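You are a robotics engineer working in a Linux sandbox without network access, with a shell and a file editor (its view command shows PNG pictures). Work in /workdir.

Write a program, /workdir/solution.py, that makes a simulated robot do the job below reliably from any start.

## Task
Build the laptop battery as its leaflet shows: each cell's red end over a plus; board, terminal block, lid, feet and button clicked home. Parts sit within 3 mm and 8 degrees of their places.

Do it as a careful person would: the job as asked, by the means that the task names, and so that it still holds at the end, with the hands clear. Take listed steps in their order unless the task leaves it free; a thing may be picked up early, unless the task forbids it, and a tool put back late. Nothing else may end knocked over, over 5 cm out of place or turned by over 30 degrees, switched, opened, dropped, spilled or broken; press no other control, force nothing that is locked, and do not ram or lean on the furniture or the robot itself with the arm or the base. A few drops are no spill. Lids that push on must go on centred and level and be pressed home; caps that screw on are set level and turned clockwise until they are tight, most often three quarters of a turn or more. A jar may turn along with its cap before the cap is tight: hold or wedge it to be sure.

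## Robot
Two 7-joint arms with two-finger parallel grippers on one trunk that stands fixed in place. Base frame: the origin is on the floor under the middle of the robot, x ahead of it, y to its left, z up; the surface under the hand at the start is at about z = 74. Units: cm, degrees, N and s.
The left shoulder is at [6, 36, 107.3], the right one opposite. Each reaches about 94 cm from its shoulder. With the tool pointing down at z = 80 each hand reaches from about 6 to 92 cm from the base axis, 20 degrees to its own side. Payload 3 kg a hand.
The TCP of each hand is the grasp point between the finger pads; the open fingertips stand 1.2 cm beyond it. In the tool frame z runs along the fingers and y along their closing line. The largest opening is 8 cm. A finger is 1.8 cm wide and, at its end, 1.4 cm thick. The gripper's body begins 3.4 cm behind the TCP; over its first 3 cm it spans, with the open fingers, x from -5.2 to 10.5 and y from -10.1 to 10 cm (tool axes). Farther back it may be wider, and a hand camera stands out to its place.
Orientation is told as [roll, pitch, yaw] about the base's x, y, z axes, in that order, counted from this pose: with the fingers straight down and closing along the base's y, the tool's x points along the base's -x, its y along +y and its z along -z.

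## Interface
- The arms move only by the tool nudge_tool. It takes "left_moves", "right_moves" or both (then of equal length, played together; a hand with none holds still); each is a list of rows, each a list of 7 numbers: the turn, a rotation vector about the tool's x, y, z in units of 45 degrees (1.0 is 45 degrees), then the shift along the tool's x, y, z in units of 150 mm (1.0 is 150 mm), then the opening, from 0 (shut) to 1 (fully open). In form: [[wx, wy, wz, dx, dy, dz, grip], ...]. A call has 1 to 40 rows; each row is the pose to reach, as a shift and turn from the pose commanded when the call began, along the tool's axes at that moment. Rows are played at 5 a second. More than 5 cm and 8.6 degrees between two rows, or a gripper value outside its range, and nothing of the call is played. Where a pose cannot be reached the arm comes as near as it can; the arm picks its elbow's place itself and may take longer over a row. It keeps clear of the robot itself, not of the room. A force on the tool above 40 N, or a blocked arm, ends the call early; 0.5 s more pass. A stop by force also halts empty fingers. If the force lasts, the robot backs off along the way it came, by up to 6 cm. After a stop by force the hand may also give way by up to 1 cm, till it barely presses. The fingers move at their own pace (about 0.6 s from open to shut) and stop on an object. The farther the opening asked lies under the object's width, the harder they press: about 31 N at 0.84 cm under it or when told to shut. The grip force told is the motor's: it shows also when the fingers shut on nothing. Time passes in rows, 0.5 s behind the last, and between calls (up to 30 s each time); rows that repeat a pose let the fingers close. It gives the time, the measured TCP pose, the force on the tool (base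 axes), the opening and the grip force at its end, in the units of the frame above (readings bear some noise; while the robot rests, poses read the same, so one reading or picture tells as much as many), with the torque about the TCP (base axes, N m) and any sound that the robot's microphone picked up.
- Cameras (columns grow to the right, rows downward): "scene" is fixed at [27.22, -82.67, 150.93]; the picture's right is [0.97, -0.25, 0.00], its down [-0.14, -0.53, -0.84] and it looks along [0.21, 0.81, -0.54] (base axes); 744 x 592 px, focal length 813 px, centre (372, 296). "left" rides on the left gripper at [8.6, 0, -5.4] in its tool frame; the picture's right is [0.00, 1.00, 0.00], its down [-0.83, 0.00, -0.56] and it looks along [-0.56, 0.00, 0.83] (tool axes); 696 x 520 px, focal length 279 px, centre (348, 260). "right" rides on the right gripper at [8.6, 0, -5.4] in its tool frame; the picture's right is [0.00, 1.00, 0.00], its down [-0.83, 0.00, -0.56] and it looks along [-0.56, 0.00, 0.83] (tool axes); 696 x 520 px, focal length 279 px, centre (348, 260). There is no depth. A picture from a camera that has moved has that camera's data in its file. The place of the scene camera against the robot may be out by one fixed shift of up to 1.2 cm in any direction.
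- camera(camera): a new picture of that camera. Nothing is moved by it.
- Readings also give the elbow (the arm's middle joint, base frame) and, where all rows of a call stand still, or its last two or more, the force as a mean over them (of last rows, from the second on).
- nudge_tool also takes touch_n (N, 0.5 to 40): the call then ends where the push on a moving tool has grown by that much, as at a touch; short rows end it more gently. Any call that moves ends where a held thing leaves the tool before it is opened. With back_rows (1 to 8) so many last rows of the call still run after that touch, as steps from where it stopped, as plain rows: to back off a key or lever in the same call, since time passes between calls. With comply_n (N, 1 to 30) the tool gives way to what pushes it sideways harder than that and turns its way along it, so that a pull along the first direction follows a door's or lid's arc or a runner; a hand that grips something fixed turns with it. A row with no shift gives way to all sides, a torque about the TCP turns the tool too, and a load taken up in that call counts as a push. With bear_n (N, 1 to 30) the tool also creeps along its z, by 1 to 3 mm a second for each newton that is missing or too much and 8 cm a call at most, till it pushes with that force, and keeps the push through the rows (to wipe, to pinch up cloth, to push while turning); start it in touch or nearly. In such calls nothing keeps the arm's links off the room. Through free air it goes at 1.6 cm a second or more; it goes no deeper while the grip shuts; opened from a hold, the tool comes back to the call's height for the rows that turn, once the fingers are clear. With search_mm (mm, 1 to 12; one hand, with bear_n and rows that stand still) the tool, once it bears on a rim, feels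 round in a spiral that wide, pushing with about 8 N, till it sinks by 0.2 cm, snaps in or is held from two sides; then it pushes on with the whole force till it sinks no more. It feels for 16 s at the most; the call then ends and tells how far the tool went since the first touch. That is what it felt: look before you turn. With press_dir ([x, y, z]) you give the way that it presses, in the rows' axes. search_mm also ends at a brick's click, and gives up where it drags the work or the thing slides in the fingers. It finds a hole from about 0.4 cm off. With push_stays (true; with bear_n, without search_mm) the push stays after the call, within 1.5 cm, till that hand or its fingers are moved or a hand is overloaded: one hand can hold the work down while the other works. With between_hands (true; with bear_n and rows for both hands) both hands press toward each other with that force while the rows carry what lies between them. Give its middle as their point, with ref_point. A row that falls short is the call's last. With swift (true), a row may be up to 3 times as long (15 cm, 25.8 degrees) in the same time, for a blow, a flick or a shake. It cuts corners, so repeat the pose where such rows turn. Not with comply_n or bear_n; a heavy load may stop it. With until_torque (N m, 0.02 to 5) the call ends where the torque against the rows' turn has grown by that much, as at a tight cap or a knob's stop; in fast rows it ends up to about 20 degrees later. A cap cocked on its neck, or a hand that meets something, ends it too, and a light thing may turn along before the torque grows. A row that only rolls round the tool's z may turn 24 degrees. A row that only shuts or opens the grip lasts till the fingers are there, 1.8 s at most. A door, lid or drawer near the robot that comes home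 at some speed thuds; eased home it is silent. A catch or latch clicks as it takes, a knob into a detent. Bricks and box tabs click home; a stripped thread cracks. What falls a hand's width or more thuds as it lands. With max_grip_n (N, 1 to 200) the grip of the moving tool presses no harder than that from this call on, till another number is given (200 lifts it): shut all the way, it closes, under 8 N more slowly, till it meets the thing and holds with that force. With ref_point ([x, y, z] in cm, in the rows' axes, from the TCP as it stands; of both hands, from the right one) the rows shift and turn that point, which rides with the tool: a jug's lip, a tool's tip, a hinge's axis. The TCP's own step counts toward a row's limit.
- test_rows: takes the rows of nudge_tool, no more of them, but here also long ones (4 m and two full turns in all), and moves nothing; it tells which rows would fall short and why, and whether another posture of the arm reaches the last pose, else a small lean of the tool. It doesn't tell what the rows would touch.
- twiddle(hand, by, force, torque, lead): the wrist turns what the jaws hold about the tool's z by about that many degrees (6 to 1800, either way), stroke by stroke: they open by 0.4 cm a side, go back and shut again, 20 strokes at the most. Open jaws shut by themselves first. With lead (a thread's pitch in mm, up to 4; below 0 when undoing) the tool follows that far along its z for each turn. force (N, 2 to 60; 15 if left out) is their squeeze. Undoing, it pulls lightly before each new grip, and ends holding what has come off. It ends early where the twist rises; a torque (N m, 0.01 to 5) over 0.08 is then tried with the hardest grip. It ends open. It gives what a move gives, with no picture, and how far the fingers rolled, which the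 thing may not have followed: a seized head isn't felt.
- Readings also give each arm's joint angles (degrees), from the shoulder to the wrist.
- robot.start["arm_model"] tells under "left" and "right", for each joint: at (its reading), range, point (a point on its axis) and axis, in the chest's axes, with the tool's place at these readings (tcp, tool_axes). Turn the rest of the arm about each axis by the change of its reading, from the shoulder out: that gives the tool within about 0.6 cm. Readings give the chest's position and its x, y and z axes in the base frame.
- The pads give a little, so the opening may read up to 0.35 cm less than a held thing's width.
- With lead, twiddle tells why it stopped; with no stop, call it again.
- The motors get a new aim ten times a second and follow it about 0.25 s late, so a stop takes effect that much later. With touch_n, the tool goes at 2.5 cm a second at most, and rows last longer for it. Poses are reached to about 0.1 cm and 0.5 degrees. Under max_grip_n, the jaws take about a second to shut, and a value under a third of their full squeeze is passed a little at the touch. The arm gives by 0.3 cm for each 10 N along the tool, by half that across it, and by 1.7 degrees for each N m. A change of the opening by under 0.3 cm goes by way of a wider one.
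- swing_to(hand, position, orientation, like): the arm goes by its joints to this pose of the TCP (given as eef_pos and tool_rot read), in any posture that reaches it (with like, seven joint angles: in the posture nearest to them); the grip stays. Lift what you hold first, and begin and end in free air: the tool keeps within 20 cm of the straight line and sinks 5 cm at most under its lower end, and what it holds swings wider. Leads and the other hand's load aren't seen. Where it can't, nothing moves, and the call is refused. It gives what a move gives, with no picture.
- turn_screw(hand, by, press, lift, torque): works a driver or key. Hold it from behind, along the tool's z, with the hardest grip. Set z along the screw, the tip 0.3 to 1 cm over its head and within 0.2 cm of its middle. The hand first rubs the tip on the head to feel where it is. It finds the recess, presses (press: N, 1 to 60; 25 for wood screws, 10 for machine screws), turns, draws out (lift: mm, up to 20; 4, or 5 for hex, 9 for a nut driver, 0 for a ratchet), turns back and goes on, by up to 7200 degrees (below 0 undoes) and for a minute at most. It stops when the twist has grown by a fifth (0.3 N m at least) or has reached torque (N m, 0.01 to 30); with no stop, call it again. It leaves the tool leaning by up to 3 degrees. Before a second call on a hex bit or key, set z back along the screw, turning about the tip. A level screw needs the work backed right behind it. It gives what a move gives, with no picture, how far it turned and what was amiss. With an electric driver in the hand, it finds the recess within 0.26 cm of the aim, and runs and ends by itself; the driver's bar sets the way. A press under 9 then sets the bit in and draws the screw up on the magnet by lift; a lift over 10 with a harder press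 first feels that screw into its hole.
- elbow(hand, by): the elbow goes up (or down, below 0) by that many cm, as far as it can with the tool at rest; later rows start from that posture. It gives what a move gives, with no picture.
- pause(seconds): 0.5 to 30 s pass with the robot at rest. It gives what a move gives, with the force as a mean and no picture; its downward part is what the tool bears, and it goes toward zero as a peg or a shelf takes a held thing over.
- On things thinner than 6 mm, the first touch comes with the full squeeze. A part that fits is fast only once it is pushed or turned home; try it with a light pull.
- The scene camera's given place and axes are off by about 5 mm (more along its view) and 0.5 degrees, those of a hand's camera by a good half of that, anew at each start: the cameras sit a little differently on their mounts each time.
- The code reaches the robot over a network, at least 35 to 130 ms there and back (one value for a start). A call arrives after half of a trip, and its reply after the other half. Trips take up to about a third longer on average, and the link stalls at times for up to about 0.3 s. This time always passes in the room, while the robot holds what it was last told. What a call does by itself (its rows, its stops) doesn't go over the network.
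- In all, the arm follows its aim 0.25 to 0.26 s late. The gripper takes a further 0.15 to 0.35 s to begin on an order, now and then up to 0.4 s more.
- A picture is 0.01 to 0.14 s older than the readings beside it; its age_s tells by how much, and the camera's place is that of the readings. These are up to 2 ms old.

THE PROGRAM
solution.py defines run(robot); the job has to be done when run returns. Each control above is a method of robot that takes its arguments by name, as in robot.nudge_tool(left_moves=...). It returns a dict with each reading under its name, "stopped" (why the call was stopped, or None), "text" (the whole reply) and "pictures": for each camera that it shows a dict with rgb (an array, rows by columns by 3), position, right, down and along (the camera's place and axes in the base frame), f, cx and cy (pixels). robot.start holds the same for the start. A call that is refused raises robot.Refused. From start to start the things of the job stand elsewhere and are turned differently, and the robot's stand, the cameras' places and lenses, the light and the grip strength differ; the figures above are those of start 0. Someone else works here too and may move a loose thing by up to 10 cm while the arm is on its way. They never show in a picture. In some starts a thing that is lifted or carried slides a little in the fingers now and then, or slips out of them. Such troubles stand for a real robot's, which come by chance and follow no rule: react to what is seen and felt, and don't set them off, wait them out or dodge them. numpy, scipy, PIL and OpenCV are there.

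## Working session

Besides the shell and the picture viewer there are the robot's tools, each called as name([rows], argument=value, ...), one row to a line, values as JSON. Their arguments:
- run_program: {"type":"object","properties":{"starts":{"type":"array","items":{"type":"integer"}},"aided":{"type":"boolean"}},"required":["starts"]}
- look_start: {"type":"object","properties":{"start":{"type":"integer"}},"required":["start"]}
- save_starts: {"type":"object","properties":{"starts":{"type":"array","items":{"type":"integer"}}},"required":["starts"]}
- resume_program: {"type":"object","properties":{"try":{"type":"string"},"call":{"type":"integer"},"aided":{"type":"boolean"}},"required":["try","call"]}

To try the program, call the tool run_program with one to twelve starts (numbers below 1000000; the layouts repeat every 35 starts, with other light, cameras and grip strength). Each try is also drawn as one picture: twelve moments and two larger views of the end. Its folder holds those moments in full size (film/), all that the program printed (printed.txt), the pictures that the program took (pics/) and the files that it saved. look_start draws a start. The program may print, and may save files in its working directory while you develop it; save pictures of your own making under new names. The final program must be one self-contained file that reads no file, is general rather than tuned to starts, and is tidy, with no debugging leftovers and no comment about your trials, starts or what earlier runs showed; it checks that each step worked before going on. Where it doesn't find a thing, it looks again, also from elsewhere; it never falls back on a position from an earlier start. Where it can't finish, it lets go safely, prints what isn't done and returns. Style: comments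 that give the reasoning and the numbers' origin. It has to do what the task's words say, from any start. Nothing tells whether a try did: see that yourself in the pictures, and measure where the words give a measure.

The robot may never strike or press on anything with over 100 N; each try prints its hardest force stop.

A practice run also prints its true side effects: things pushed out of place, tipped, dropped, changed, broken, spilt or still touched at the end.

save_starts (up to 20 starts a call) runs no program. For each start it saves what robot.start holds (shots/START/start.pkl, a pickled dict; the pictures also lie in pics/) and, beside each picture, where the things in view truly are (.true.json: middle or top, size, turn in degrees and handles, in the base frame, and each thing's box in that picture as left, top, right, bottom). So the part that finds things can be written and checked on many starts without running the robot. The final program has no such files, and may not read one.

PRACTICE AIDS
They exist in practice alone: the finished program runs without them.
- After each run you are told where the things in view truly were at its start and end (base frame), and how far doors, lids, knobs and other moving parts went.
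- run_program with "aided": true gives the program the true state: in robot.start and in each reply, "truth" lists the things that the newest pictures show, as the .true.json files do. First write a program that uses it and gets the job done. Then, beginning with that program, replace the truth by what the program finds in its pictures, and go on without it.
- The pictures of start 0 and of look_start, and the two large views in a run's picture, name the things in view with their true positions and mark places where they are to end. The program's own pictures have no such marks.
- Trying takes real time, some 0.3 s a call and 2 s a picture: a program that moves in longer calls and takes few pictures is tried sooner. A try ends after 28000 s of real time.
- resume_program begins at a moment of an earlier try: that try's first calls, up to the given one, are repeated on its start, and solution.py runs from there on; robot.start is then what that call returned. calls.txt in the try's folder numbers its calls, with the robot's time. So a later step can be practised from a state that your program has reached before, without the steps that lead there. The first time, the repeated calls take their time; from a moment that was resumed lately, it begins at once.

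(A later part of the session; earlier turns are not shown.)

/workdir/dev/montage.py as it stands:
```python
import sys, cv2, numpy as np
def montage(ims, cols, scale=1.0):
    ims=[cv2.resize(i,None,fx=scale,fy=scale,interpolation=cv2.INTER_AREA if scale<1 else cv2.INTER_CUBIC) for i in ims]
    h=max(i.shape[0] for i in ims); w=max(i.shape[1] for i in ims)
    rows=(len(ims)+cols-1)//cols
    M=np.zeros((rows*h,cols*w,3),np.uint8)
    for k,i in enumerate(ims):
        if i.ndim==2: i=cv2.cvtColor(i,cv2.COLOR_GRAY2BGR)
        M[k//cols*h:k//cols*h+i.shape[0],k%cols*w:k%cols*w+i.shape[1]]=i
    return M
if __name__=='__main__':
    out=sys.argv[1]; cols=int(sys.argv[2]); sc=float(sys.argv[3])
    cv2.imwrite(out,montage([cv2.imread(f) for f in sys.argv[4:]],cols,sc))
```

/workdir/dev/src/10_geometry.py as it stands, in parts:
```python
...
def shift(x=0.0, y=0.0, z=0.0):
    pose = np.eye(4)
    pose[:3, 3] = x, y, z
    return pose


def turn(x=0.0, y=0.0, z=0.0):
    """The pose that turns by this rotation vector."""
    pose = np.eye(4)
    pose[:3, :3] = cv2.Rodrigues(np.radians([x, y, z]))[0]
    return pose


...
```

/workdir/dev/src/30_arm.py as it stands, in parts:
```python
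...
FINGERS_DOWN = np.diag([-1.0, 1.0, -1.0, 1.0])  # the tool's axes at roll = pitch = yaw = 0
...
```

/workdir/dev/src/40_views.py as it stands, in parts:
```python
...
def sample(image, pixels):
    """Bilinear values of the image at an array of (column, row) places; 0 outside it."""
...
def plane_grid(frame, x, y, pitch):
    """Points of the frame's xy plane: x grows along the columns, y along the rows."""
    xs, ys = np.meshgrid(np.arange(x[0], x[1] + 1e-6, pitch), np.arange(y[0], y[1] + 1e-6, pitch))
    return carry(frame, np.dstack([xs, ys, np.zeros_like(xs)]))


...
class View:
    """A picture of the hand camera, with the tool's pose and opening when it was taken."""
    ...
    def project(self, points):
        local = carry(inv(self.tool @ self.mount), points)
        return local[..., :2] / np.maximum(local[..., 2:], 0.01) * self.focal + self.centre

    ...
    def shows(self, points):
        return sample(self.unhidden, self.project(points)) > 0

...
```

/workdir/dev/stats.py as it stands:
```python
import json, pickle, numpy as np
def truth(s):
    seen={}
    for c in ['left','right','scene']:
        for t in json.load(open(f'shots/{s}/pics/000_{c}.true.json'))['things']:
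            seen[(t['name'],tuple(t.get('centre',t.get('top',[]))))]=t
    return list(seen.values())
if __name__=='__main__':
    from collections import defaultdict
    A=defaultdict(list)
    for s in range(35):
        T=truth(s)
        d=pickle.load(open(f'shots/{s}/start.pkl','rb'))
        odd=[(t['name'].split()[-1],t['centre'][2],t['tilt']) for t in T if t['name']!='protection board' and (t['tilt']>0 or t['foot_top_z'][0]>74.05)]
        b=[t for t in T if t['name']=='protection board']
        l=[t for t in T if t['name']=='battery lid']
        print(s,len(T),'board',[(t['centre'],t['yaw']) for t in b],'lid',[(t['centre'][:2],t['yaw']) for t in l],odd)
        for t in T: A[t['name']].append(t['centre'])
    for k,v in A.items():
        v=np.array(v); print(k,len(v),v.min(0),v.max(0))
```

run_program(starts=[1,2,3,5,8,9,10,12,17,21,25,31], aided=true)

```text
start 1: the program ran to its end; ended at 44 s after 37 calls; force stops 0; side effects: none; picture: runs/010_start1/film.png
truly, at the start (base frame, cm): battery cell middle [84.0, 36.1, 74.9], turned 92.0 degrees; battery cell middle [42.7, 49.2, 74.9], turned -167.0 degrees; battery cell middle [65.1, 28.6, 74.9], turned 106.0 degrees; battery cell middle [72.1, 44.6, 74.9], turned -83.0 degrees; battery cell middle [62.3, 49.7, 74.9], turned 93.0 degrees; battery cell middle [55.3, 49.5, 74.9], turned -15.0 degrees; contact plate middle [54.0, -7.2, 74.9], turned -16.0 degrees; contact plate middle [41.4, 2.4, 74.9], turned -96.0 degrees; contact plate middle [42.4, 33.3, 74.9], turned -143.0 degrees; contact plate middle [61.6, 36.9, 75.5], turned 105.0 degrees; protection board middle [46.2, 10.5, 75.4], turned -90.0 degrees; terminal block middle [70.3, -4.7, 75.2], turned 93.0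 degrees; battery lid middle [73.2, 20.5, 74.9], turned 96.0 degrees; battery foot middle [47.2, 32.3, 74.5], turned 133.0 degrees; battery foot middle [62.7, -10.5, 74.5], turned 139.0 degrees; release button middle [52.2, 21.2, 74.6], turned 43.0 degrees
truly, at the end (base frame, cm): battery cell middle [84.0, 36.1, 74.9], turned 92.0 degrees; battery cell middle [65.1, 28.6, 74.9], turned 106.0 degrees; battery cell middle [72.1, 44.6, 74.9], turned -83.0 degrees; contact plate middle [54.0, -7.2, 74.9], turned -16.0 degrees; contact plate middle [41.4, 2.4, 74.9], turned -96.0 degrees; contact plate middle [61.6, 36.9, 75.5], turned 105.0 degrees; terminal block middle [70.3, -4.7, 75.2], turned 93.0 degrees; battery lid middle [73.2, 20.5, 74.9], turned 96.0 degrees; battery foot middle [62.7, -10.5, 74.5], turned 139.0 degrees; battery leaflet middle [89.5, 8.5, 87.3], turned -91.0 degrees; battery shell middle [58.7, 15.5, 75.4], turned -90.0 degrees; cell rest middle [58.2, 40.0, 74.3], turned -90.0 degrees; small drive middle [43.5, -42.7, 74.5], turned -86.0 degrees; computer base middle [58.2, -51.5, 77.7], turned -90.0 degrees; computer board middle [47.2, -28.0, 74.8], turned -92.0 degrees

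start 2: the program ran to its end; ended at 44 s after 37 calls; force stops 0; side effects: none; picture: runs/010_start2/film.png
truly, at the start (base frame, cm): battery cell middle [63.1, 43.9, 75.3], turned 175.0 degrees; battery cell middle [39.9, 5.3, 74.9], turned -105.0 degrees; battery cell middle [78.9, 46.1, 74.9], turned -68.0 degrees; battery cell middle [65.5, 20.4, 74.9], turned -90.0 degrees; battery cell middle [72.5, 38.1, 74.9], turned 84.0 degrees; battery cell middle [54.5, 48.1, 74.9], turned 154.0 degrees; contact plate middle [38.8, 34.3, 74.9], turned -62.0 degrees; contact plate middle [39.6, -3.2, 74.9], turned 84.0 degrees; contact plate middle [46.9, 4.3, 74.9], turned -131.0 degrees; contact plate middle [47.4, -2.5, 74.9], turned -66.0 degrees; protection board middle [47.1, 14.0, 75.4], turned -87.0 degrees; terminal block middle [55.8, -14.9, 75.2], turned -82.0 degrees; battery lid middle [70.0, 14.5, 74.9], turned -89.0 degrees; battery foot middle [38.8, 18.5, 74.5], turned 152.0 degrees; battery foot middle [66.0, -10.7, 74.5], turned 82.0 degrees; release button middle [73.7, -5.8, 74.6], turned -60.0 degrees
truly, at the end (base frame, cm): battery cell middle [63.1, 43.9, 75.3], turned 175.0 degrees; battery cell middle [39.9, 5.3, 74.9], turned -105.0 degrees; battery cell middle [78.9, 46.1, 74.9], turned -68.0 degrees; battery cell middle [65.5, 20.4, 74.9], turned -90.0 degrees; battery cell middle [72.5, 38.1, 74.9], turned 84.0 degrees; contact plate middle [39.6, -3.2, 74.9], turned 84.0 degrees; contact plate middle [46.9, 4.3, 74.9], turned -131.0 degrees; contact plate middle [47.4, -2.5, 74.9], turned -66.0 degrees; protection board middle [47.1, 14.0, 75.4], turned -87.0 degrees; terminal block middle [55.8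, -14.9, 75.2], turned -82.0 degrees; battery lid middle [70.0, 14.5, 74.9], turned -89.0 degrees; battery foot middle [38.8, 18.5, 74.5], turned 152.0 degrees; battery foot middle [66.0, -10.7, 74.5], turned 82.0 degrees; release button middle [73.7, -5.8, 74.6], turned -60.0 degrees; battery leaflet middle [85.2, 18.8, 87.3], turned -90.0 degrees; battery shell middle [58.7, 15.5, 75.4], turned -90.0 degrees

start 3: the program ran to its end; ended at 46 s after 37 calls; force stops 0; side effects: none; picture: runs/010_start3/film.png
truly, at the start (base frame, cm): battery cell middle [59.7, 33.8, 75.1], turned -74.0 degrees; battery cell middle [47.7, 20.5, 74.9], turned 125.0 degrees; battery cell middle [64.4, 49.4, 74.9], turned 157.0 degrees; battery cell middle [81.3, 30.0, 74.9], turned 170.0 degrees; battery cell middle [84.8, 49.9, 74.9], turned -108.0 degrees; battery cell middle [75.1, 41.1, 75.4], turned -54.0 degrees; contact plate middle [59.3, 5.2, 74.9], turned 120.0 degrees; contact plate middle [49.8, 30.9, 74.9], turned -179.0 degrees; contact plate middle [55.0, 48.4, 74.9], turned 32.0 degrees; contact plate middle [82.1, -10.5, 74.9], turned 79.0 degrees; protection board middle [56.2, 10.5, 75.4], turned -90.0 degrees; terminal block middle [61.7, -0.8, 75.2], turned -14.0 degrees; battery lid middle [81.6, 12.4, 74.9], turned -98.0 degrees; battery foot middle [48.1, 10.9, 74.5], turned -14.0 degrees; battery foot middle [48.1, 0.4, 74.5], turned -135.0 degrees; release button middle [60.3, -7.1, 74.6], turned -56.0 degrees
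truly, at the end (base frame, cm): battery cell middle [47.7, 20.5, 74.9], turned 125.0 degrees; battery cell middle [64.4, 49.4, 74.9], turned 157.0 degrees; battery cell middle [81.3, 30.0, 74.9], turned 170.0 degrees; battery cell middle [84.8, 49.9, 74.9], turned -108.0 degrees; battery cell middle [75.1, 41.1, 75.4], turned -54.0 degrees; contact plate middle [59.3, 5.2, 74.9], turned 120.0 degrees; contact plate middle [55.0, 48.4, 74.9], turned 32.0 degrees; contact plate middle [82.1, -10.5, 74.9], turned 79.0 degrees; protection board middle [56.2, 10.5, 75.4], turned -90.0 degrees; terminal block middle [61.7, -0.8, 75.2], turned -14.0 degrees; battery lid middle [81.6, 12.4, 74.9], turned -98.0 degrees; battery foot middle [48.1, 10.9, 74.5], turned -14.0 degrees; battery foot middle [48.1, 0.4, 74.5], turned -135.0 degrees; release button middle [60.3, -7.1, 74.6], turned -56.0 degrees; battery leaflet middle [100.9, 12.0, 87.3], turned -92.0 degrees; battery shell middle [68.7, 15.5, 75.4], turned -90.0 degrees

start 5: the program ran to its end; ended at 48 s after 37 calls; force stops 0; side effects: none; picture: runs/010_start5/film.png
truly, at the start (base frame, cm): battery cell middle [38.6, 35.8, 74.9], turned 171.0 degrees; battery cell middle [58.4, 46.1, 75.2], turned 102.0 degrees; battery cell middle [74.5, 44.9, 74.9], turned 111.0 degrees; battery cell middle [49.8, 50.0, 74.9], turned -34.0 degrees; battery cell middle [64.6, 50.0, 74.9], turned 86.0 degrees; battery cell middle [40.8, 45.4, 74.9], turned -170.0 degrees; contact plate middle [60.5, 38.7, 75.3], turned 155.0 degrees; contact plate middle [44.8, 29.7, 75.4], turned -105.0 degrees; contact plate middle [72.6, -10.7, 74.9], turned 49.0 degrees; contact plate middle [64.3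, 34.0, 74.9], turned 97.0 degrees; protection board middle [43.5, 12.4, 75.4], turned -90.0 degrees; terminal block middle [45.5, -4.8, 75.2], turned -92.0 degrees; battery lid middle [73.5, 16.8, 74.9], turned -90.0 degrees; battery foot middle [55.2, -3.8, 74.5], turned 40.0 degrees; battery foot middle [72.5, -0.1, 74.5], turned 90.0 degrees; release button middle [51.5, 0.2, 74.6], turned 131.0 degrees
truly, at the end (base frame, cm): battery cell middle [58.4, 46.1, 75.2], turned 102.0 degrees; battery cell middle [74.5, 44.9, 74.9], turned 111.0 degrees; battery cell middle [49.8, 50.0, 74.9], turned -34.0 degrees; battery cell middle [64.6, 50.0, 74.9], turned 86.0 degrees; battery cell middle [40.8, 45.4, 74.9], turned -170.0 degrees; contact plate middle [60.5, 38.7, 75.3], turned 155.0 degrees; contact plate middle [72.6, -10.7, 74.9], turned 49.0 degrees; contact plate middle [64.3, 34.0, 74.9], turned 97.0 degrees; protection board middle [43.5, 12.4, 75.4], turned -90.0 degrees; terminal block middle [45.5, -4.8, 75.2], turned -92.0 degrees; battery lid middle [73.5, 16.8, 74.9], turned -90.0 degrees; battery foot middle [55.2, -3.8, 74.5], turned 40.0 degrees; battery foot middle [72.5, -0.1, 74.5], turned 90.0 degrees; release button middle [51.5, 0.2, 74.6], turned 131.0 degrees; battery leaflet middle [90.2, 20.2, 87.3], turned -86.0 degrees; battery shell middle [58.7, 15.5, 75.4], turned -90.0 degrees

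start 8: the program ran to its end; ended at 47 s after 37 calls; force stops 0; side effects: none; picture: runs/010_start8/film.png
truly, at the start (base frame, cm): battery cell middle [68.5, 44.4, 74.9], turned 32.0 degrees; battery cell middle [34.0, 39.6, 75.1], turned 33.0 degrees; battery cell middle [57.9, 31.0, 74.9], turned -25.0 degrees; battery cell middle [65.6, 22.5, 74.9], turned -106.0 degrees; battery cell middle [52.2, 50.2, 74.9], turned 110.0 degrees; battery cell middle [35.5, 48.3, 74.9], turned 138.0 degrees; contact plate middle [35.0, 6.1, 74.2], turned -123.0 degrees; contact plate middle [29.9, 23.6, 74.9], turned 31.0 degrees; contact plate middle [38.6, 33.2, 74.9], turned -95.0 degrees; contact plate middle [29.0, 15.1, 74.9], turned -175.0 degrees; protection board middle [36.2, 10.5, 75.4], turned -90.0 degrees; terminal block middle [28.4, 31.1, 75.2], turned -159.0 degrees; battery lid middle [61.9, 3.5, 74.9], turned 99.0 degrees; battery foot middle [42.8, 5.3, 74.5], turned 90.0 degrees; battery foot middle [42.7, 18.3, 74.5], turned -35.0 degrees; release button middle [38.4, 1.7, 74.6], turned 15.0 degrees
truly, at the end (base frame, cm): battery cell middle [68.5, 44.4, 74.9], turned 32.0 degrees; battery cell middle [34.0, 39.6, 75.1], turned 33.0 degrees; battery cell middle [57.9, 31.0, 74.9], turned -25.0 degrees; battery cell middle [65.6, 22.5, 74.9], turned -106.0 degrees; battery cell middle [52.2, 50.2, 74.9], turned 110.0 degrees; battery cell middle [35.5, 48.3, 74.9], turned 138.0 degrees; contact plate middle [35.0, 6.1, 74.2], turned -123.0 degrees; contact plate middle [29.9, 23.6, 74.9], turned 31.0 degrees; contact plate middle [38.6, 33.2, 74.9], turned -95.0 degrees; contact plate middle [29.0, 15.1, 74.9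], turned -175.0 degrees; protection board middle [36.2, 10.5, 75.4], turned -90.0 degrees; terminal block middle [28.4, 31.1, 75.2], turned -159.0 degrees; battery lid middle [61.9, 3.5, 74.9], turned 99.0 degrees; battery foot middle [42.8, 5.3, 74.5], turned 90.0 degrees; battery foot middle [42.7, 18.3, 74.5], turned -35.0 degrees; release button middle [38.4, 1.7, 74.6], turned 15.0 degrees

start 9: the program ran to its end; ended at 45 s after 37 calls; force stops 0; side effects: none; picture: runs/010_start9/film.png
truly, at the start (base frame, cm): battery cell middle [42.4, 25.9, 74.9], turned 66.0 degrees; battery cell middle [73.3, 34.6, 74.9], turned 161.0 degrees; battery cell middle [48.6, 42.5, 74.9], turned 154.0 degrees; battery cell middle [49.1, 54.0, 74.9], turned -13.0 degrees; battery cell middle [85.8, 45.0, 74.9], turned 148.0 degrees; battery cell middle [65.5, 44.8, 75.3], turned -160.0 degrees; contact plate middle [56.0, 8.6, 74.9], turned -31.0 degrees; contact plate middle [48.2, 35.4, 74.9], turned 148.0 degrees; contact plate middle [69.7, 47.9, 75.3], turned 89.0 degrees; contact plate middle [60.0, -4.6, 74.9], turned -125.0 degrees; protection board middle [51.2, 15.5, 75.4], turned -90.0 degrees; terminal block middle [55.1, 0.8, 75.2], turned -137.0 degrees; battery lid middle [77.9, 14.6, 74.9], turned -86.0 degrees; battery foot middle [71.1, 28.2, 74.5], turned -54.0 degrees; battery foot middle [65.3, -5.9, 74.5], turned 23.0 degrees; release button middle [46.0, 8.3, 74.6], turned -44.0 degrees
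truly, at the end (base frame, cm): battery cell middle [42.4, 25.9, 74.9], turned 66.0 degrees; battery cell middle [73.3, 34.6, 74.9], turned 161.0 degrees; battery cell middle [48.6, 42.5, 74.9], turned 154.0 degrees; battery cell middle [49.1, 54.0, 74.9], turned -13.0 degrees; battery cell middle [85.8, 45.0, 74.9], turned 148.0 degrees; battery cell middle [65.5, 44.8, 75.3], turned -160.0 degrees; contact plate middle [56.0, 8.6, 74.9], turned -31.0 degrees; contact plate middle [48.2, 35.4, 74.9], turned 148.0 degrees; contact plate middle [69.7, 47.9, 75.3], turned 89.0 degrees; contact plate middle [60.0, -4.6, 74.9], turned -125.0 degrees; protection board middle [51.2, 15.5, 75.4], turned -90.0 degrees; terminal block middle [55.1, 0.8, 75.2], turned -137.0 degrees; battery lid middle [77.9, 14.6, 74.9], turned -86.0 degrees; battery foot middle [71.1, 28.2, 74.5], turned -54.0 degrees; battery foot middle [65.3, -5.9, 74.5], turned 23.0 degrees; release button middle [46.0, 8.3, 74.6], turned -44.0 degrees

start 10: the program ran to its end; ended at 46 s after 37 calls; force stops 0; side effects: none; picture: runs/010_start10/film.png
truly, at the start (base frame, cm): battery cell middle [58.5, 36.0, 74.9], turned -44.0 degrees; battery cell middle [50.9, 43.7, 74.9], turned -137.0 degrees; battery cell middle [74.7, 31.7, 74.9], turned 86.0 degrees; battery cell middle [72.5, 55.6, 74.9], turned 6.0 degrees; battery cell middle [76.7, 39.2, 74.9], turned 2.0 degrees; battery cell middle [91.5, 49.3, 74.9], turned -177.0 degrees; contact plate middle [50.2, 25.5, 74.9], turned -134.0 degrees; contact plate middle [54.0, 53.0, 74.9], turned 146.0 degrees; contact plate middle [48.6, 31.9, 74.9], turned -174.0 degrees; contact plate middle [58.4, 4.6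, 74.9], turned -56.0 degrees; protection board middle [58.8, 13.1, 75.4], turned -86.0 degrees; terminal block middle [74.4, 9.1, 75.2], turned 164.0 degrees; battery lid middle [79.9, 19.5, 74.9], turned -90.0 degrees; battery foot middle [49.2, 7.9, 74.5], turned 135.0 degrees; battery foot middle [62.0, -4.7, 74.5], turned -166.0 degrees; release button middle [49.7, 14.9, 74.6], turned -113.0 degrees
truly, at the end (base frame, cm): battery cell middle [58.5, 36.0, 74.9], turned -44.0 degrees; battery cell middle [50.9, 43.7, 74.9], turned -137.0 degrees; battery cell middle [74.7, 31.7, 74.9], turned 86.0 degrees; battery cell middle [72.5, 55.6, 74.9], turned 6.0 degrees; battery cell middle [76.7, 39.2, 74.9], turned 2.0 degrees; battery cell middle [91.5, 49.3, 74.9], turned -177.0 degrees; contact plate middle [50.2, 25.5, 74.9], turned -134.0 degrees; contact plate middle [54.0, 53.0, 74.9], turned 146.0 degrees; contact plate middle [48.6, 31.9, 74.9], turned -174.0 degrees; contact plate middle [58.4, 4.6, 74.9], turned -56.0 degrees; protection board middle [58.8, 13.1, 75.4], turned -86.0 degrees; terminal block middle [74.4, 9.1, 75.2], turned 164.0 degrees; battery lid middle [79.9, 19.5, 74.9], turned -90.0 degrees; battery foot middle [49.2, 7.9, 74.5], turned 135.0 degrees; battery foot middle [62.0, -4.7, 74.5], turned -166.0 degrees; release button middle [49.7, 14.9, 74.6], turned -113.0 degrees

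start 12: the program ran to its end; ended at 46 s after 37 calls; force stops 0; side effects: none; picture: runs/010_start12/film.png
truly, at the start (base frame, cm): battery cell middle [59.5, 54.6, 74.9], turned 38.0 degrees; battery cell middle [45.3, 38.6, 74.9], turned -15.0 degrees; battery cell middle [63.3, 38.5, 75.1], turned -32.0 degrees; battery cell middle [50.0, 53.4, 74.9], turned 35.0 degrees; battery cell middle [67.9, 56.2, 74.9], turned 163.0 degrees; battery cell middle [74.8, 50.5, 75.1], turned 82.0 degrees; contact plate middle [49.6, 3.0, 74.9], turned -132.0 degrees; contact plate middle [75.8, 27.9, 74.9], turned -68.0 degrees; contact plate middle [75.2, 41.0, 74.7], turned -29.0 degrees; contact plate middle [51.0, 8.9, 74.9], turned -134.0 degrees; protection board middle [51.8, 16.1, 75.4], turned -88.0 degrees; terminal block middle [43.2, 30.5, 75.2], turned 128.0 degrees; battery lid middle [74.4, 8.3, 74.9], turned 82.0 degrees; battery foot middle [50.9, -6.2, 74.5], turned -120.0 degrees; battery foot middle [57.8, 35.1, 74.5], turned 9.0 degrees; release button middle [60.0, -4.8, 74.6], turned -136.0 degrees
truly, at the end (base frame, cm): battery cell middle [45.3, 38.6, 74.9], turned -15.0 degrees; battery cell middle [63.3, 38.5, 75.1], turned -32.0 degrees; battery cell middle [74.8, 50.5, 75.1], turned 82.0 degrees; contact plate middle [49.6, 3.0, 74.9], turned -132.0 degrees; contact plate middle [75.8, 27.9, 74.9], turned -68.0 degrees; contact plate middle [75.2, 41.0, 74.7], turned -29.0 degrees; contact plate middle [51.0, 8.9, 74.9], turned -134.0 degrees; protection board middle [51.8, 16.1, 75.4], turned -88.0 degrees; terminal block middle [43.2, 30.5, 75.2], turned 128.0 degrees; battery lid middle [74.4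, 8.3, 74.9], turned 82.0 degrees; battery foot middle [50.9, -6.2, 74.5], turned -120.0 degrees; battery foot middle [57.8, 35.1, 74.5], turned 9.0 degrees; release button middle [60.0, -4.8, 74.6], turned -136.0 degrees; battery leaflet middle [91.6, 30.6, 87.3], turned -91.0 degrees; battery shell middle [63.7, 20.5, 75.4], turned -90.0 degrees; slotted stand middle [51.6, 24.1, 74.6], turned -88.0 degrees

start 17: the program ran to its end; ended at 46 s after 37 calls; force stops 0; side effects: none; picture: runs/010_start17/film.png
truly, at the start (base frame, cm): battery cell middle [51.0, 71.8, 74.9], turned -169.0 degrees; battery cell middle [41.3, 53.8, 75.1], turned 132.0 degrees; battery cell middle [35.1, 60.5, 75.2], turned 6.0 degrees; battery cell middle [61.5, 70.0, 74.9], turned -53.0 degrees; battery cell middle [37.6, 67.9, 74.9], turned 11.0 degrees; battery cell middle [61.7, 57.8, 75.2], turned 35.0 degrees; contact plate middle [51.9, 54.8, 74.6], turned 90.0 degrees; contact plate middle [35.4, 17.5, 74.9], turned 160.0 degrees; contact plate middle [46.1, 13.0, 74.9], turned -57.0 degrees; contact plate middle [39.5, 12.5, 74.9], turned -151.0 degrees; protection board middle [39.0, 28.7, 75.4], turned -90.0 degrees; terminal block middle [30.1, 30.6, 75.2], turned 77.0 degrees; battery lid middle [59.5, 33.5, 74.9], turned 79.0 degrees; battery foot middle [44.0, 17.2, 74.5], turned 157.0 degrees; battery foot middle [53.3, 17.0, 74.5], turned -115.0 degrees; release button middle [31.9, 24.9, 74.6], turned 110.0 degrees
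truly, at the end (base frame, cm): battery cell middle [51.0, 71.8, 74.9], turned -169.0 degrees; battery cell middle [41.3, 53.8, 75.1], turned 132.0 degrees; battery cell middle [35.1, 60.5, 75.2], turned 6.0 degrees; battery cell middle [61.5, 70.0, 74.9], turned -53.0 degrees; battery cell middle [37.6, 67.9, 74.9], turned 11.0 degrees; battery cell middle [61.7, 57.8, 75.2], turned 35.0 degrees; contact plate middle [51.9, 54.8, 74.6], turned 90.0 degrees; contact plate middle [35.4, 17.5, 74.9], turned 160.0 degrees; contact plate middle [46.1, 13.0, 74.9], turned -57.0 degrees; contact plate middle [39.5, 12.5, 74.9], turned -151.0 degrees; protection board middle [39.0, 28.7, 75.4], turned -90.0 degrees; terminal block middle [30.1, 30.6, 75.2], turned 77.0 degrees; battery lid middle [59.5, 33.5, 74.9], turned 79.0 degrees; battery foot middle [44.0, 17.2, 74.5], turned 157.0 degrees; battery foot middle [53.3, 17.0, 74.5], turned -115.0 degrees; release button middle [31.9, 24.9, 74.6], turned 110.0 degrees

start 21: the program ran to its end; ended at 43 s after 37 calls; force stops 0; side effects: none; picture: runs/010_start21/film.png
truly, at the start (base frame, cm): battery cell middle [68.2, 33.0, 74.9], turned -15.0 degrees; battery cell middle [54.1, 18.9, 74.9], turned -105.0 degrees; battery cell middle [71.2, 40.0, 75.3], turned -90.0 degrees; battery cell middle [79.0, 36.5, 75.3], turned -95.0 degrees; battery cell middle [57.4, 46.9, 74.9], turned 41.0 degrees; battery cell middle [88.9, 42.0, 74.9], turned -92.0 degrees; contact plate middle [66.4, 24.9, 74.5], turned 155.0 degrees; contact plate middle [67.8, -3.7, 74.9], turned -31.0 degrees; contact plate middle [62.9, 4.9, 74.9], turned -74.0 degrees; contact plate middle [53.9, 36.3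, 74.9], turned 25.0 degrees; protection board middle [61.2, 10.5, 75.4], turned -90.0 degrees; terminal block middle [58.6, -5.7, 75.2], turned 48.0 degrees; battery lid middle [87.4, 12.9, 74.9], turned 93.0 degrees; battery foot middle [60.7, -0.2, 74.5], turned 36.0 degrees; battery foot middle [56.7, 4.7, 74.5], turned 74.0 degrees; release button middle [72.7, -8.7, 74.6], turned 70.0 degrees
truly, at the end (base frame, cm): battery cell middle [68.2, 33.0, 74.9], turned -15.0 degrees; battery cell middle [54.1, 18.9, 74.9], turned -105.0 degrees; battery cell middle [71.2, 40.0, 75.3], turned -90.0 degrees; battery cell middle [79.0, 36.5, 75.3], turned -95.0 degrees; battery cell middle [57.4, 46.9, 74.9], turned 41.0 degrees; battery cell middle [88.9, 42.0, 74.9], turned -92.0 degrees; contact plate middle [66.4, 24.9, 74.5], turned 155.0 degrees; contact plate middle [67.8, -3.7, 74.9], turned -31.0 degrees; contact plate middle [62.9, 4.9, 74.9], turned -74.0 degrees; contact plate middle [53.9, 36.3, 74.9], turned 25.0 degrees; protection board middle [61.2, 10.5, 75.4], turned -90.0 degrees; terminal block middle [58.6, -5.7, 75.2], turned 48.0 degrees; battery lid middle [87.4, 12.9, 74.9], turned 93.0 degrees; battery foot middle [60.7, -0.2, 74.5], turned 36.0 degrees; battery foot middle [56.7, 4.7, 74.5], turned 74.0 degrees; release button middle [72.7, -8.7, 74.6], turned 70.0 degrees

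start 25: the program ran to its end; ended at 46 s after 37 calls; force stops 0; side effects: none; picture: runs/010_start25/film.png
truly, at the start (base frame, cm): battery cell middle [71.4, 50.6, 74.9], turned -180.0 degrees; battery cell middle [59.0, 32.0, 74.9], turned 178.0 degrees; battery cell middle [80.0, 46.9, 74.9], turned -109.0 degrees; battery cell middle [46.1, 33.3, 74.9], turned -3.0 degrees; battery cell middle [44.7, 47.6, 74.9], turned -66.0 degrees; battery cell middle [70.3, 31.5, 74.9], turned 170.0 degrees; contact plate middle [43.5, 19.4, 74.9], turned 56.0 degrees; contact plate middle [58.4, 52.6, 74.9], turned -82.0 degrees; contact plate middle [53.8, 44.8, 74.6], turned 90.0 degrees; contact plate middle [69.3, -8.8, 74.9], turned 58.0 degrees; protection board middle [51.2, 9.2, 75.4], turned -95.0 degrees; terminal block middle [55.7, 1.4, 75.2], turned 70.0 degrees; battery lid middle [76.8, 14.8, 74.9], turned -84.0 degrees; battery foot middle [50.2, 2.3, 74.5], turned -156.0 degrees; battery foot middle [55.4, -10.0, 74.5], turned -132.0 degrees; release button middle [51.3, -10.3, 74.6], turned 42.0 degrees
truly, at the end (base frame, cm): battery cell middle [59.0, 32.0, 74.9], turned 178.0 degrees; battery cell middle [80.0, 46.9, 74.9], turned -109.0 degrees; battery cell middle [46.1, 33.3, 74.9], turned -3.0 degrees; battery cell middle [70.3, 31.5, 74.9], turned 170.0 degrees; contact plate middle [43.5, 19.4, 74.9], turned 56.0 degrees; contact plate middle [69.3, -8.8, 74.9], turned 58.0 degrees; protection board middle [51.2, 9.2, 75.4], turned -95.0 degrees; terminal block middle [55.7, 1.4, 75.2], turned 70.0 degrees; battery lid middle [76.8, 14.8, 74.9], turned -84.0 degrees; battery foot middle [50.2, 2.3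, 74.5], turned -156.0 degrees; battery foot middle [55.4, -10.0, 74.5], turned -132.0 degrees; release button middle [51.3, -10.3, 74.6], turned 42.0 degrees; battery shell middle [63.7, 15.5, 75.4], turned -90.0 degrees; battery leaflet middle [94.5, 27.8, 87.3], turned -92.0 degrees; slotted stand middle [51.9, 17.2, 74.6], turned -95.0 degrees; cell rest middle [63.2, 40.0, 74.3], turned -90.0 degrees

start 31: the program ran to its end; ended at 45 s after 37 calls; force stops 0; side effects: none; picture: runs/010_start31/film.png
truly, at the start (base frame, cm): battery cell middle [58.2, 50.0, 75.3], turned -90.0 degrees; battery cell middle [84.6, 47.8, 74.9], turned 97.0 degrees; battery cell middle [76.6, 59.1, 74.9], turned 63.0 degrees; battery cell middle [50.6, 54.6, 74.9], turned 112.0 degrees; battery cell middle [60.1, 58.1, 74.9], turned 157.0 degrees; battery cell middle [69.3, 59.6, 74.9], turned -124.0 degrees; contact plate middle [50.0, 47.1, 74.9], turned 155.0 degrees; contact plate middle [87.0, 33.2, 74.9], turned 169.0 degrees; contact plate middle [63.3, 41.6, 74.9], turned -94.0 degrees; contact plate middle [54.8, 21.9, 74.7], turned -175.0 degrees; protection board middle [58.6, 20.0, 75.4], turned -85.0 degrees; terminal block middle [74.5, 32.3, 75.2], turned 170.0 degrees; battery lid middle [79.9, 24.5, 74.9], turned -90.0 degrees; battery foot middle [70.7, -1.0, 74.5], turned 130.0 degrees; battery foot middle [58.8, 1.2, 74.5], turned -139.0 degrees; release button middle [57.3, 8.3, 74.6], turned -88.0 degrees
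truly, at the end (base frame, cm): battery cell middle [58.2, 50.0, 75.3], turned -90.0 degrees; battery cell middle [84.6, 47.8, 74.9], turned 97.0 degrees; battery cell middle [76.6, 59.1, 74.9], turned 63.0 degrees; battery cell middle [50.6, 54.6, 74.9], turned 112.0 degrees; battery cell middle [60.1, 58.1, 74.9], turned 157.0 degrees; battery cell middle [69.3, 59.6, 74.9], turned -124.0 degrees; contact plate middle [50.0, 47.1, 74.9], turned 155.0 degrees; contact plate middle [87.0, 33.2, 74.9], turned 169.0 degrees; contact plate middle [63.3, 41.6, 74.9], turned -94.0 degrees; terminal block middle [74.5, 32.3, 75.2], turned 170.0 degrees; battery lid middle [79.9, 24.5, 74.9], turned -90.0 degrees; battery foot middle [70.7, -1.0, 74.5], turned 130.0 degrees; battery foot middle [58.8, 1.2, 74.5], turned -139.0 degrees; release button middle [57.3, 8.3, 74.6], turned -88.0 degrees; battery leaflet middle [100.4, 25.3, 87.3], turned -94.0 degrees; battery shell middle [68.7, 25.5, 75.4], turned -90.0 degrees
```

```bash
cd /workdir; grep -H "CAL\|REAL" runs/01*/log.txt runs/02*/log.txt | cut -c1-170 | paste - -
```

```text
runs/010_start1/log.txt:CAL [58.7  15.56 74.01] -90.0 [ 0.11  0.19 -0.31 -0.05  0.43  0.34]	runs/010_start1/log.txt:REAL 69 cpu 1
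runs/010_start10/log.txt:CAL [68.69 20.54 73.98] -90.0 [-0.28 -0.07 -0.32  0.46  0.19  0.11]	runs/010_start10/log.txt:REAL 84 cpu 1
runs/010_start12/log.txt:CAL [63.71 20.53 73.95] -89.82 [ 0.3  -0.11  0.37 -0.06  0.04 -0.12]	runs/010_start12/log.txt:REAL 84 cpu 1
runs/010_start17/log.txt:CAL [48.69 35.54 73.96] -89.82 [-0.03  0.13 -0.02 -0.   -0.05  0.  ]	runs/010_start17/log.txt:REAL 90 cpu 1
runs/010_start2/log.txt:CAL [58.71 15.53 74.04] -90.14 [-0.12  0.11  0.32  0.09  0.12  0.03]	runs/010_start2/log.txt:REAL 82 cpu 1
runs/010_start21/log.txt:CAL [73.71 15.53 74.06] -89.9 [-0.06 -0.09  0.13 -0.03 -0.13  0.03]	runs/010_start21/log.txt:REAL 79 cpu 1
runs/010_start25/log.txt:CAL [63.7  15.55 73.98] -90.14 [ 0.08  0.12  0.32 -0.14 -0.15  0.39]	runs/010_start25/log.txt:REAL 68 cpu 1
runs/010_start3/log.txt:CAL [68.71 15.53 74.01] -89.92 [-0.07 -0.06 -0.13 -0.01  0.3   0.12]	runs/010_start3/log.txt:REAL 85 cpu 1
runs/010_start31/log.txt:CAL [68.7  25.54 73.98] -89.93 [-0.28 -0.19 -0.29 -0.19 -0.02 -0.01]	runs/010_start31/log.txt:REAL 82 cpu 1
runs/010_start5/log.txt:CAL [58.7  15.55 73.97] -90.03 [-0.1   0.17  0.58 -0.07  0.1   0.26]	runs/010_start5/log.txt:REAL 71 cpu 1
runs/010_start8/log.txt:CAL [48.7  15.54 73.97] -90.09 [ 0.1  -0.41  0.35 -0.12  0.19 -0.08]	runs/010_start8/log.txt:REAL 66 cpu 1
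runs/010_start9/log.txt:CAL [63.71 20.56 73.96] -90.04 [-0.3  -0.01 -0.23 -0.61 -0.15 -0.07]	runs/010_start9/log.txt:REAL 84 cpu 1grep: runs/02*/log.txt: No such file or directory
```

```bash
cd /workdir
cat > dev/load.py <<'E'
import glob, json, sys, os, pickle, time
sys.path.insert(0,'/workdir/dev')
from montage import montage
from stats import truth
for _f in sorted(glob.glob('/workdir/dev/src/*.py')): exec(compile(open(_f).read(),_f,'exec'))
def load(run,which=None):
    cal=np.load(run+'/cal.npz'); meta=[json.loads(l) for l in open(run+'/views.jsonl')]
    meta=[m for m in meta if m['cam']=='left']
    files=sorted((f for f in glob.glob(run+'/pics/*_left.png') if not f.endswith('/000_left.png')),key=lambda f:int(os.path.basename(f).split('_')[0]))
    V=[]
    for k,(f,m) in enumerate(zip(files,meta)):
        if which is not None and k not in which: continue
        p=json.load(open(f[:-3]+'json')); p['rgb']=cv2.imread(f)[...,::-1]
        r,pi,y=m['rot']; tool=shift(*m['pos'])@turn(z=y)@turn(y=pi)@turn(x=r)@FINGERS_DOWN
        v=View(p,tool,m['w'],cal['mount']); v.truth=m['truth']; v.k=k; V.append(v)
    return cal['tray'],V
def start_of(run): return int(run.split('start')[-1])
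SURVEYS=sorted(glob.glob('/workdir/runs/009_*')+glob.glob('/workdir/runs/010_*'),key=start_of)
E
cat > /tmp/a.py <<'E'
exec(open('dev/load.py').read())
ims=[]
for run in [r for r in SURVEYS if start_of(r) in (8,17,21,31)]:
    tray,V=load(run); G=plane_grid(tray@shift(z=.3),(-48,42),(-28,30),.1)
    acc=0;W=1e-20
    for v in V[6:]:
        w=v.shows(G)/norm(G-v.eye,axis=2)**12*1e15
        acc=acc+sample(v.rgb,v.project(G))*w[...,None]; W=W+w
    ims.append((acc/W[...,None])[::-1,:,::-1].astype(np.uint8))
cv2.imwrite('out/a.png',montage(ims,2))
E
python3 /tmp/a.py
```

```text
(no output)
```

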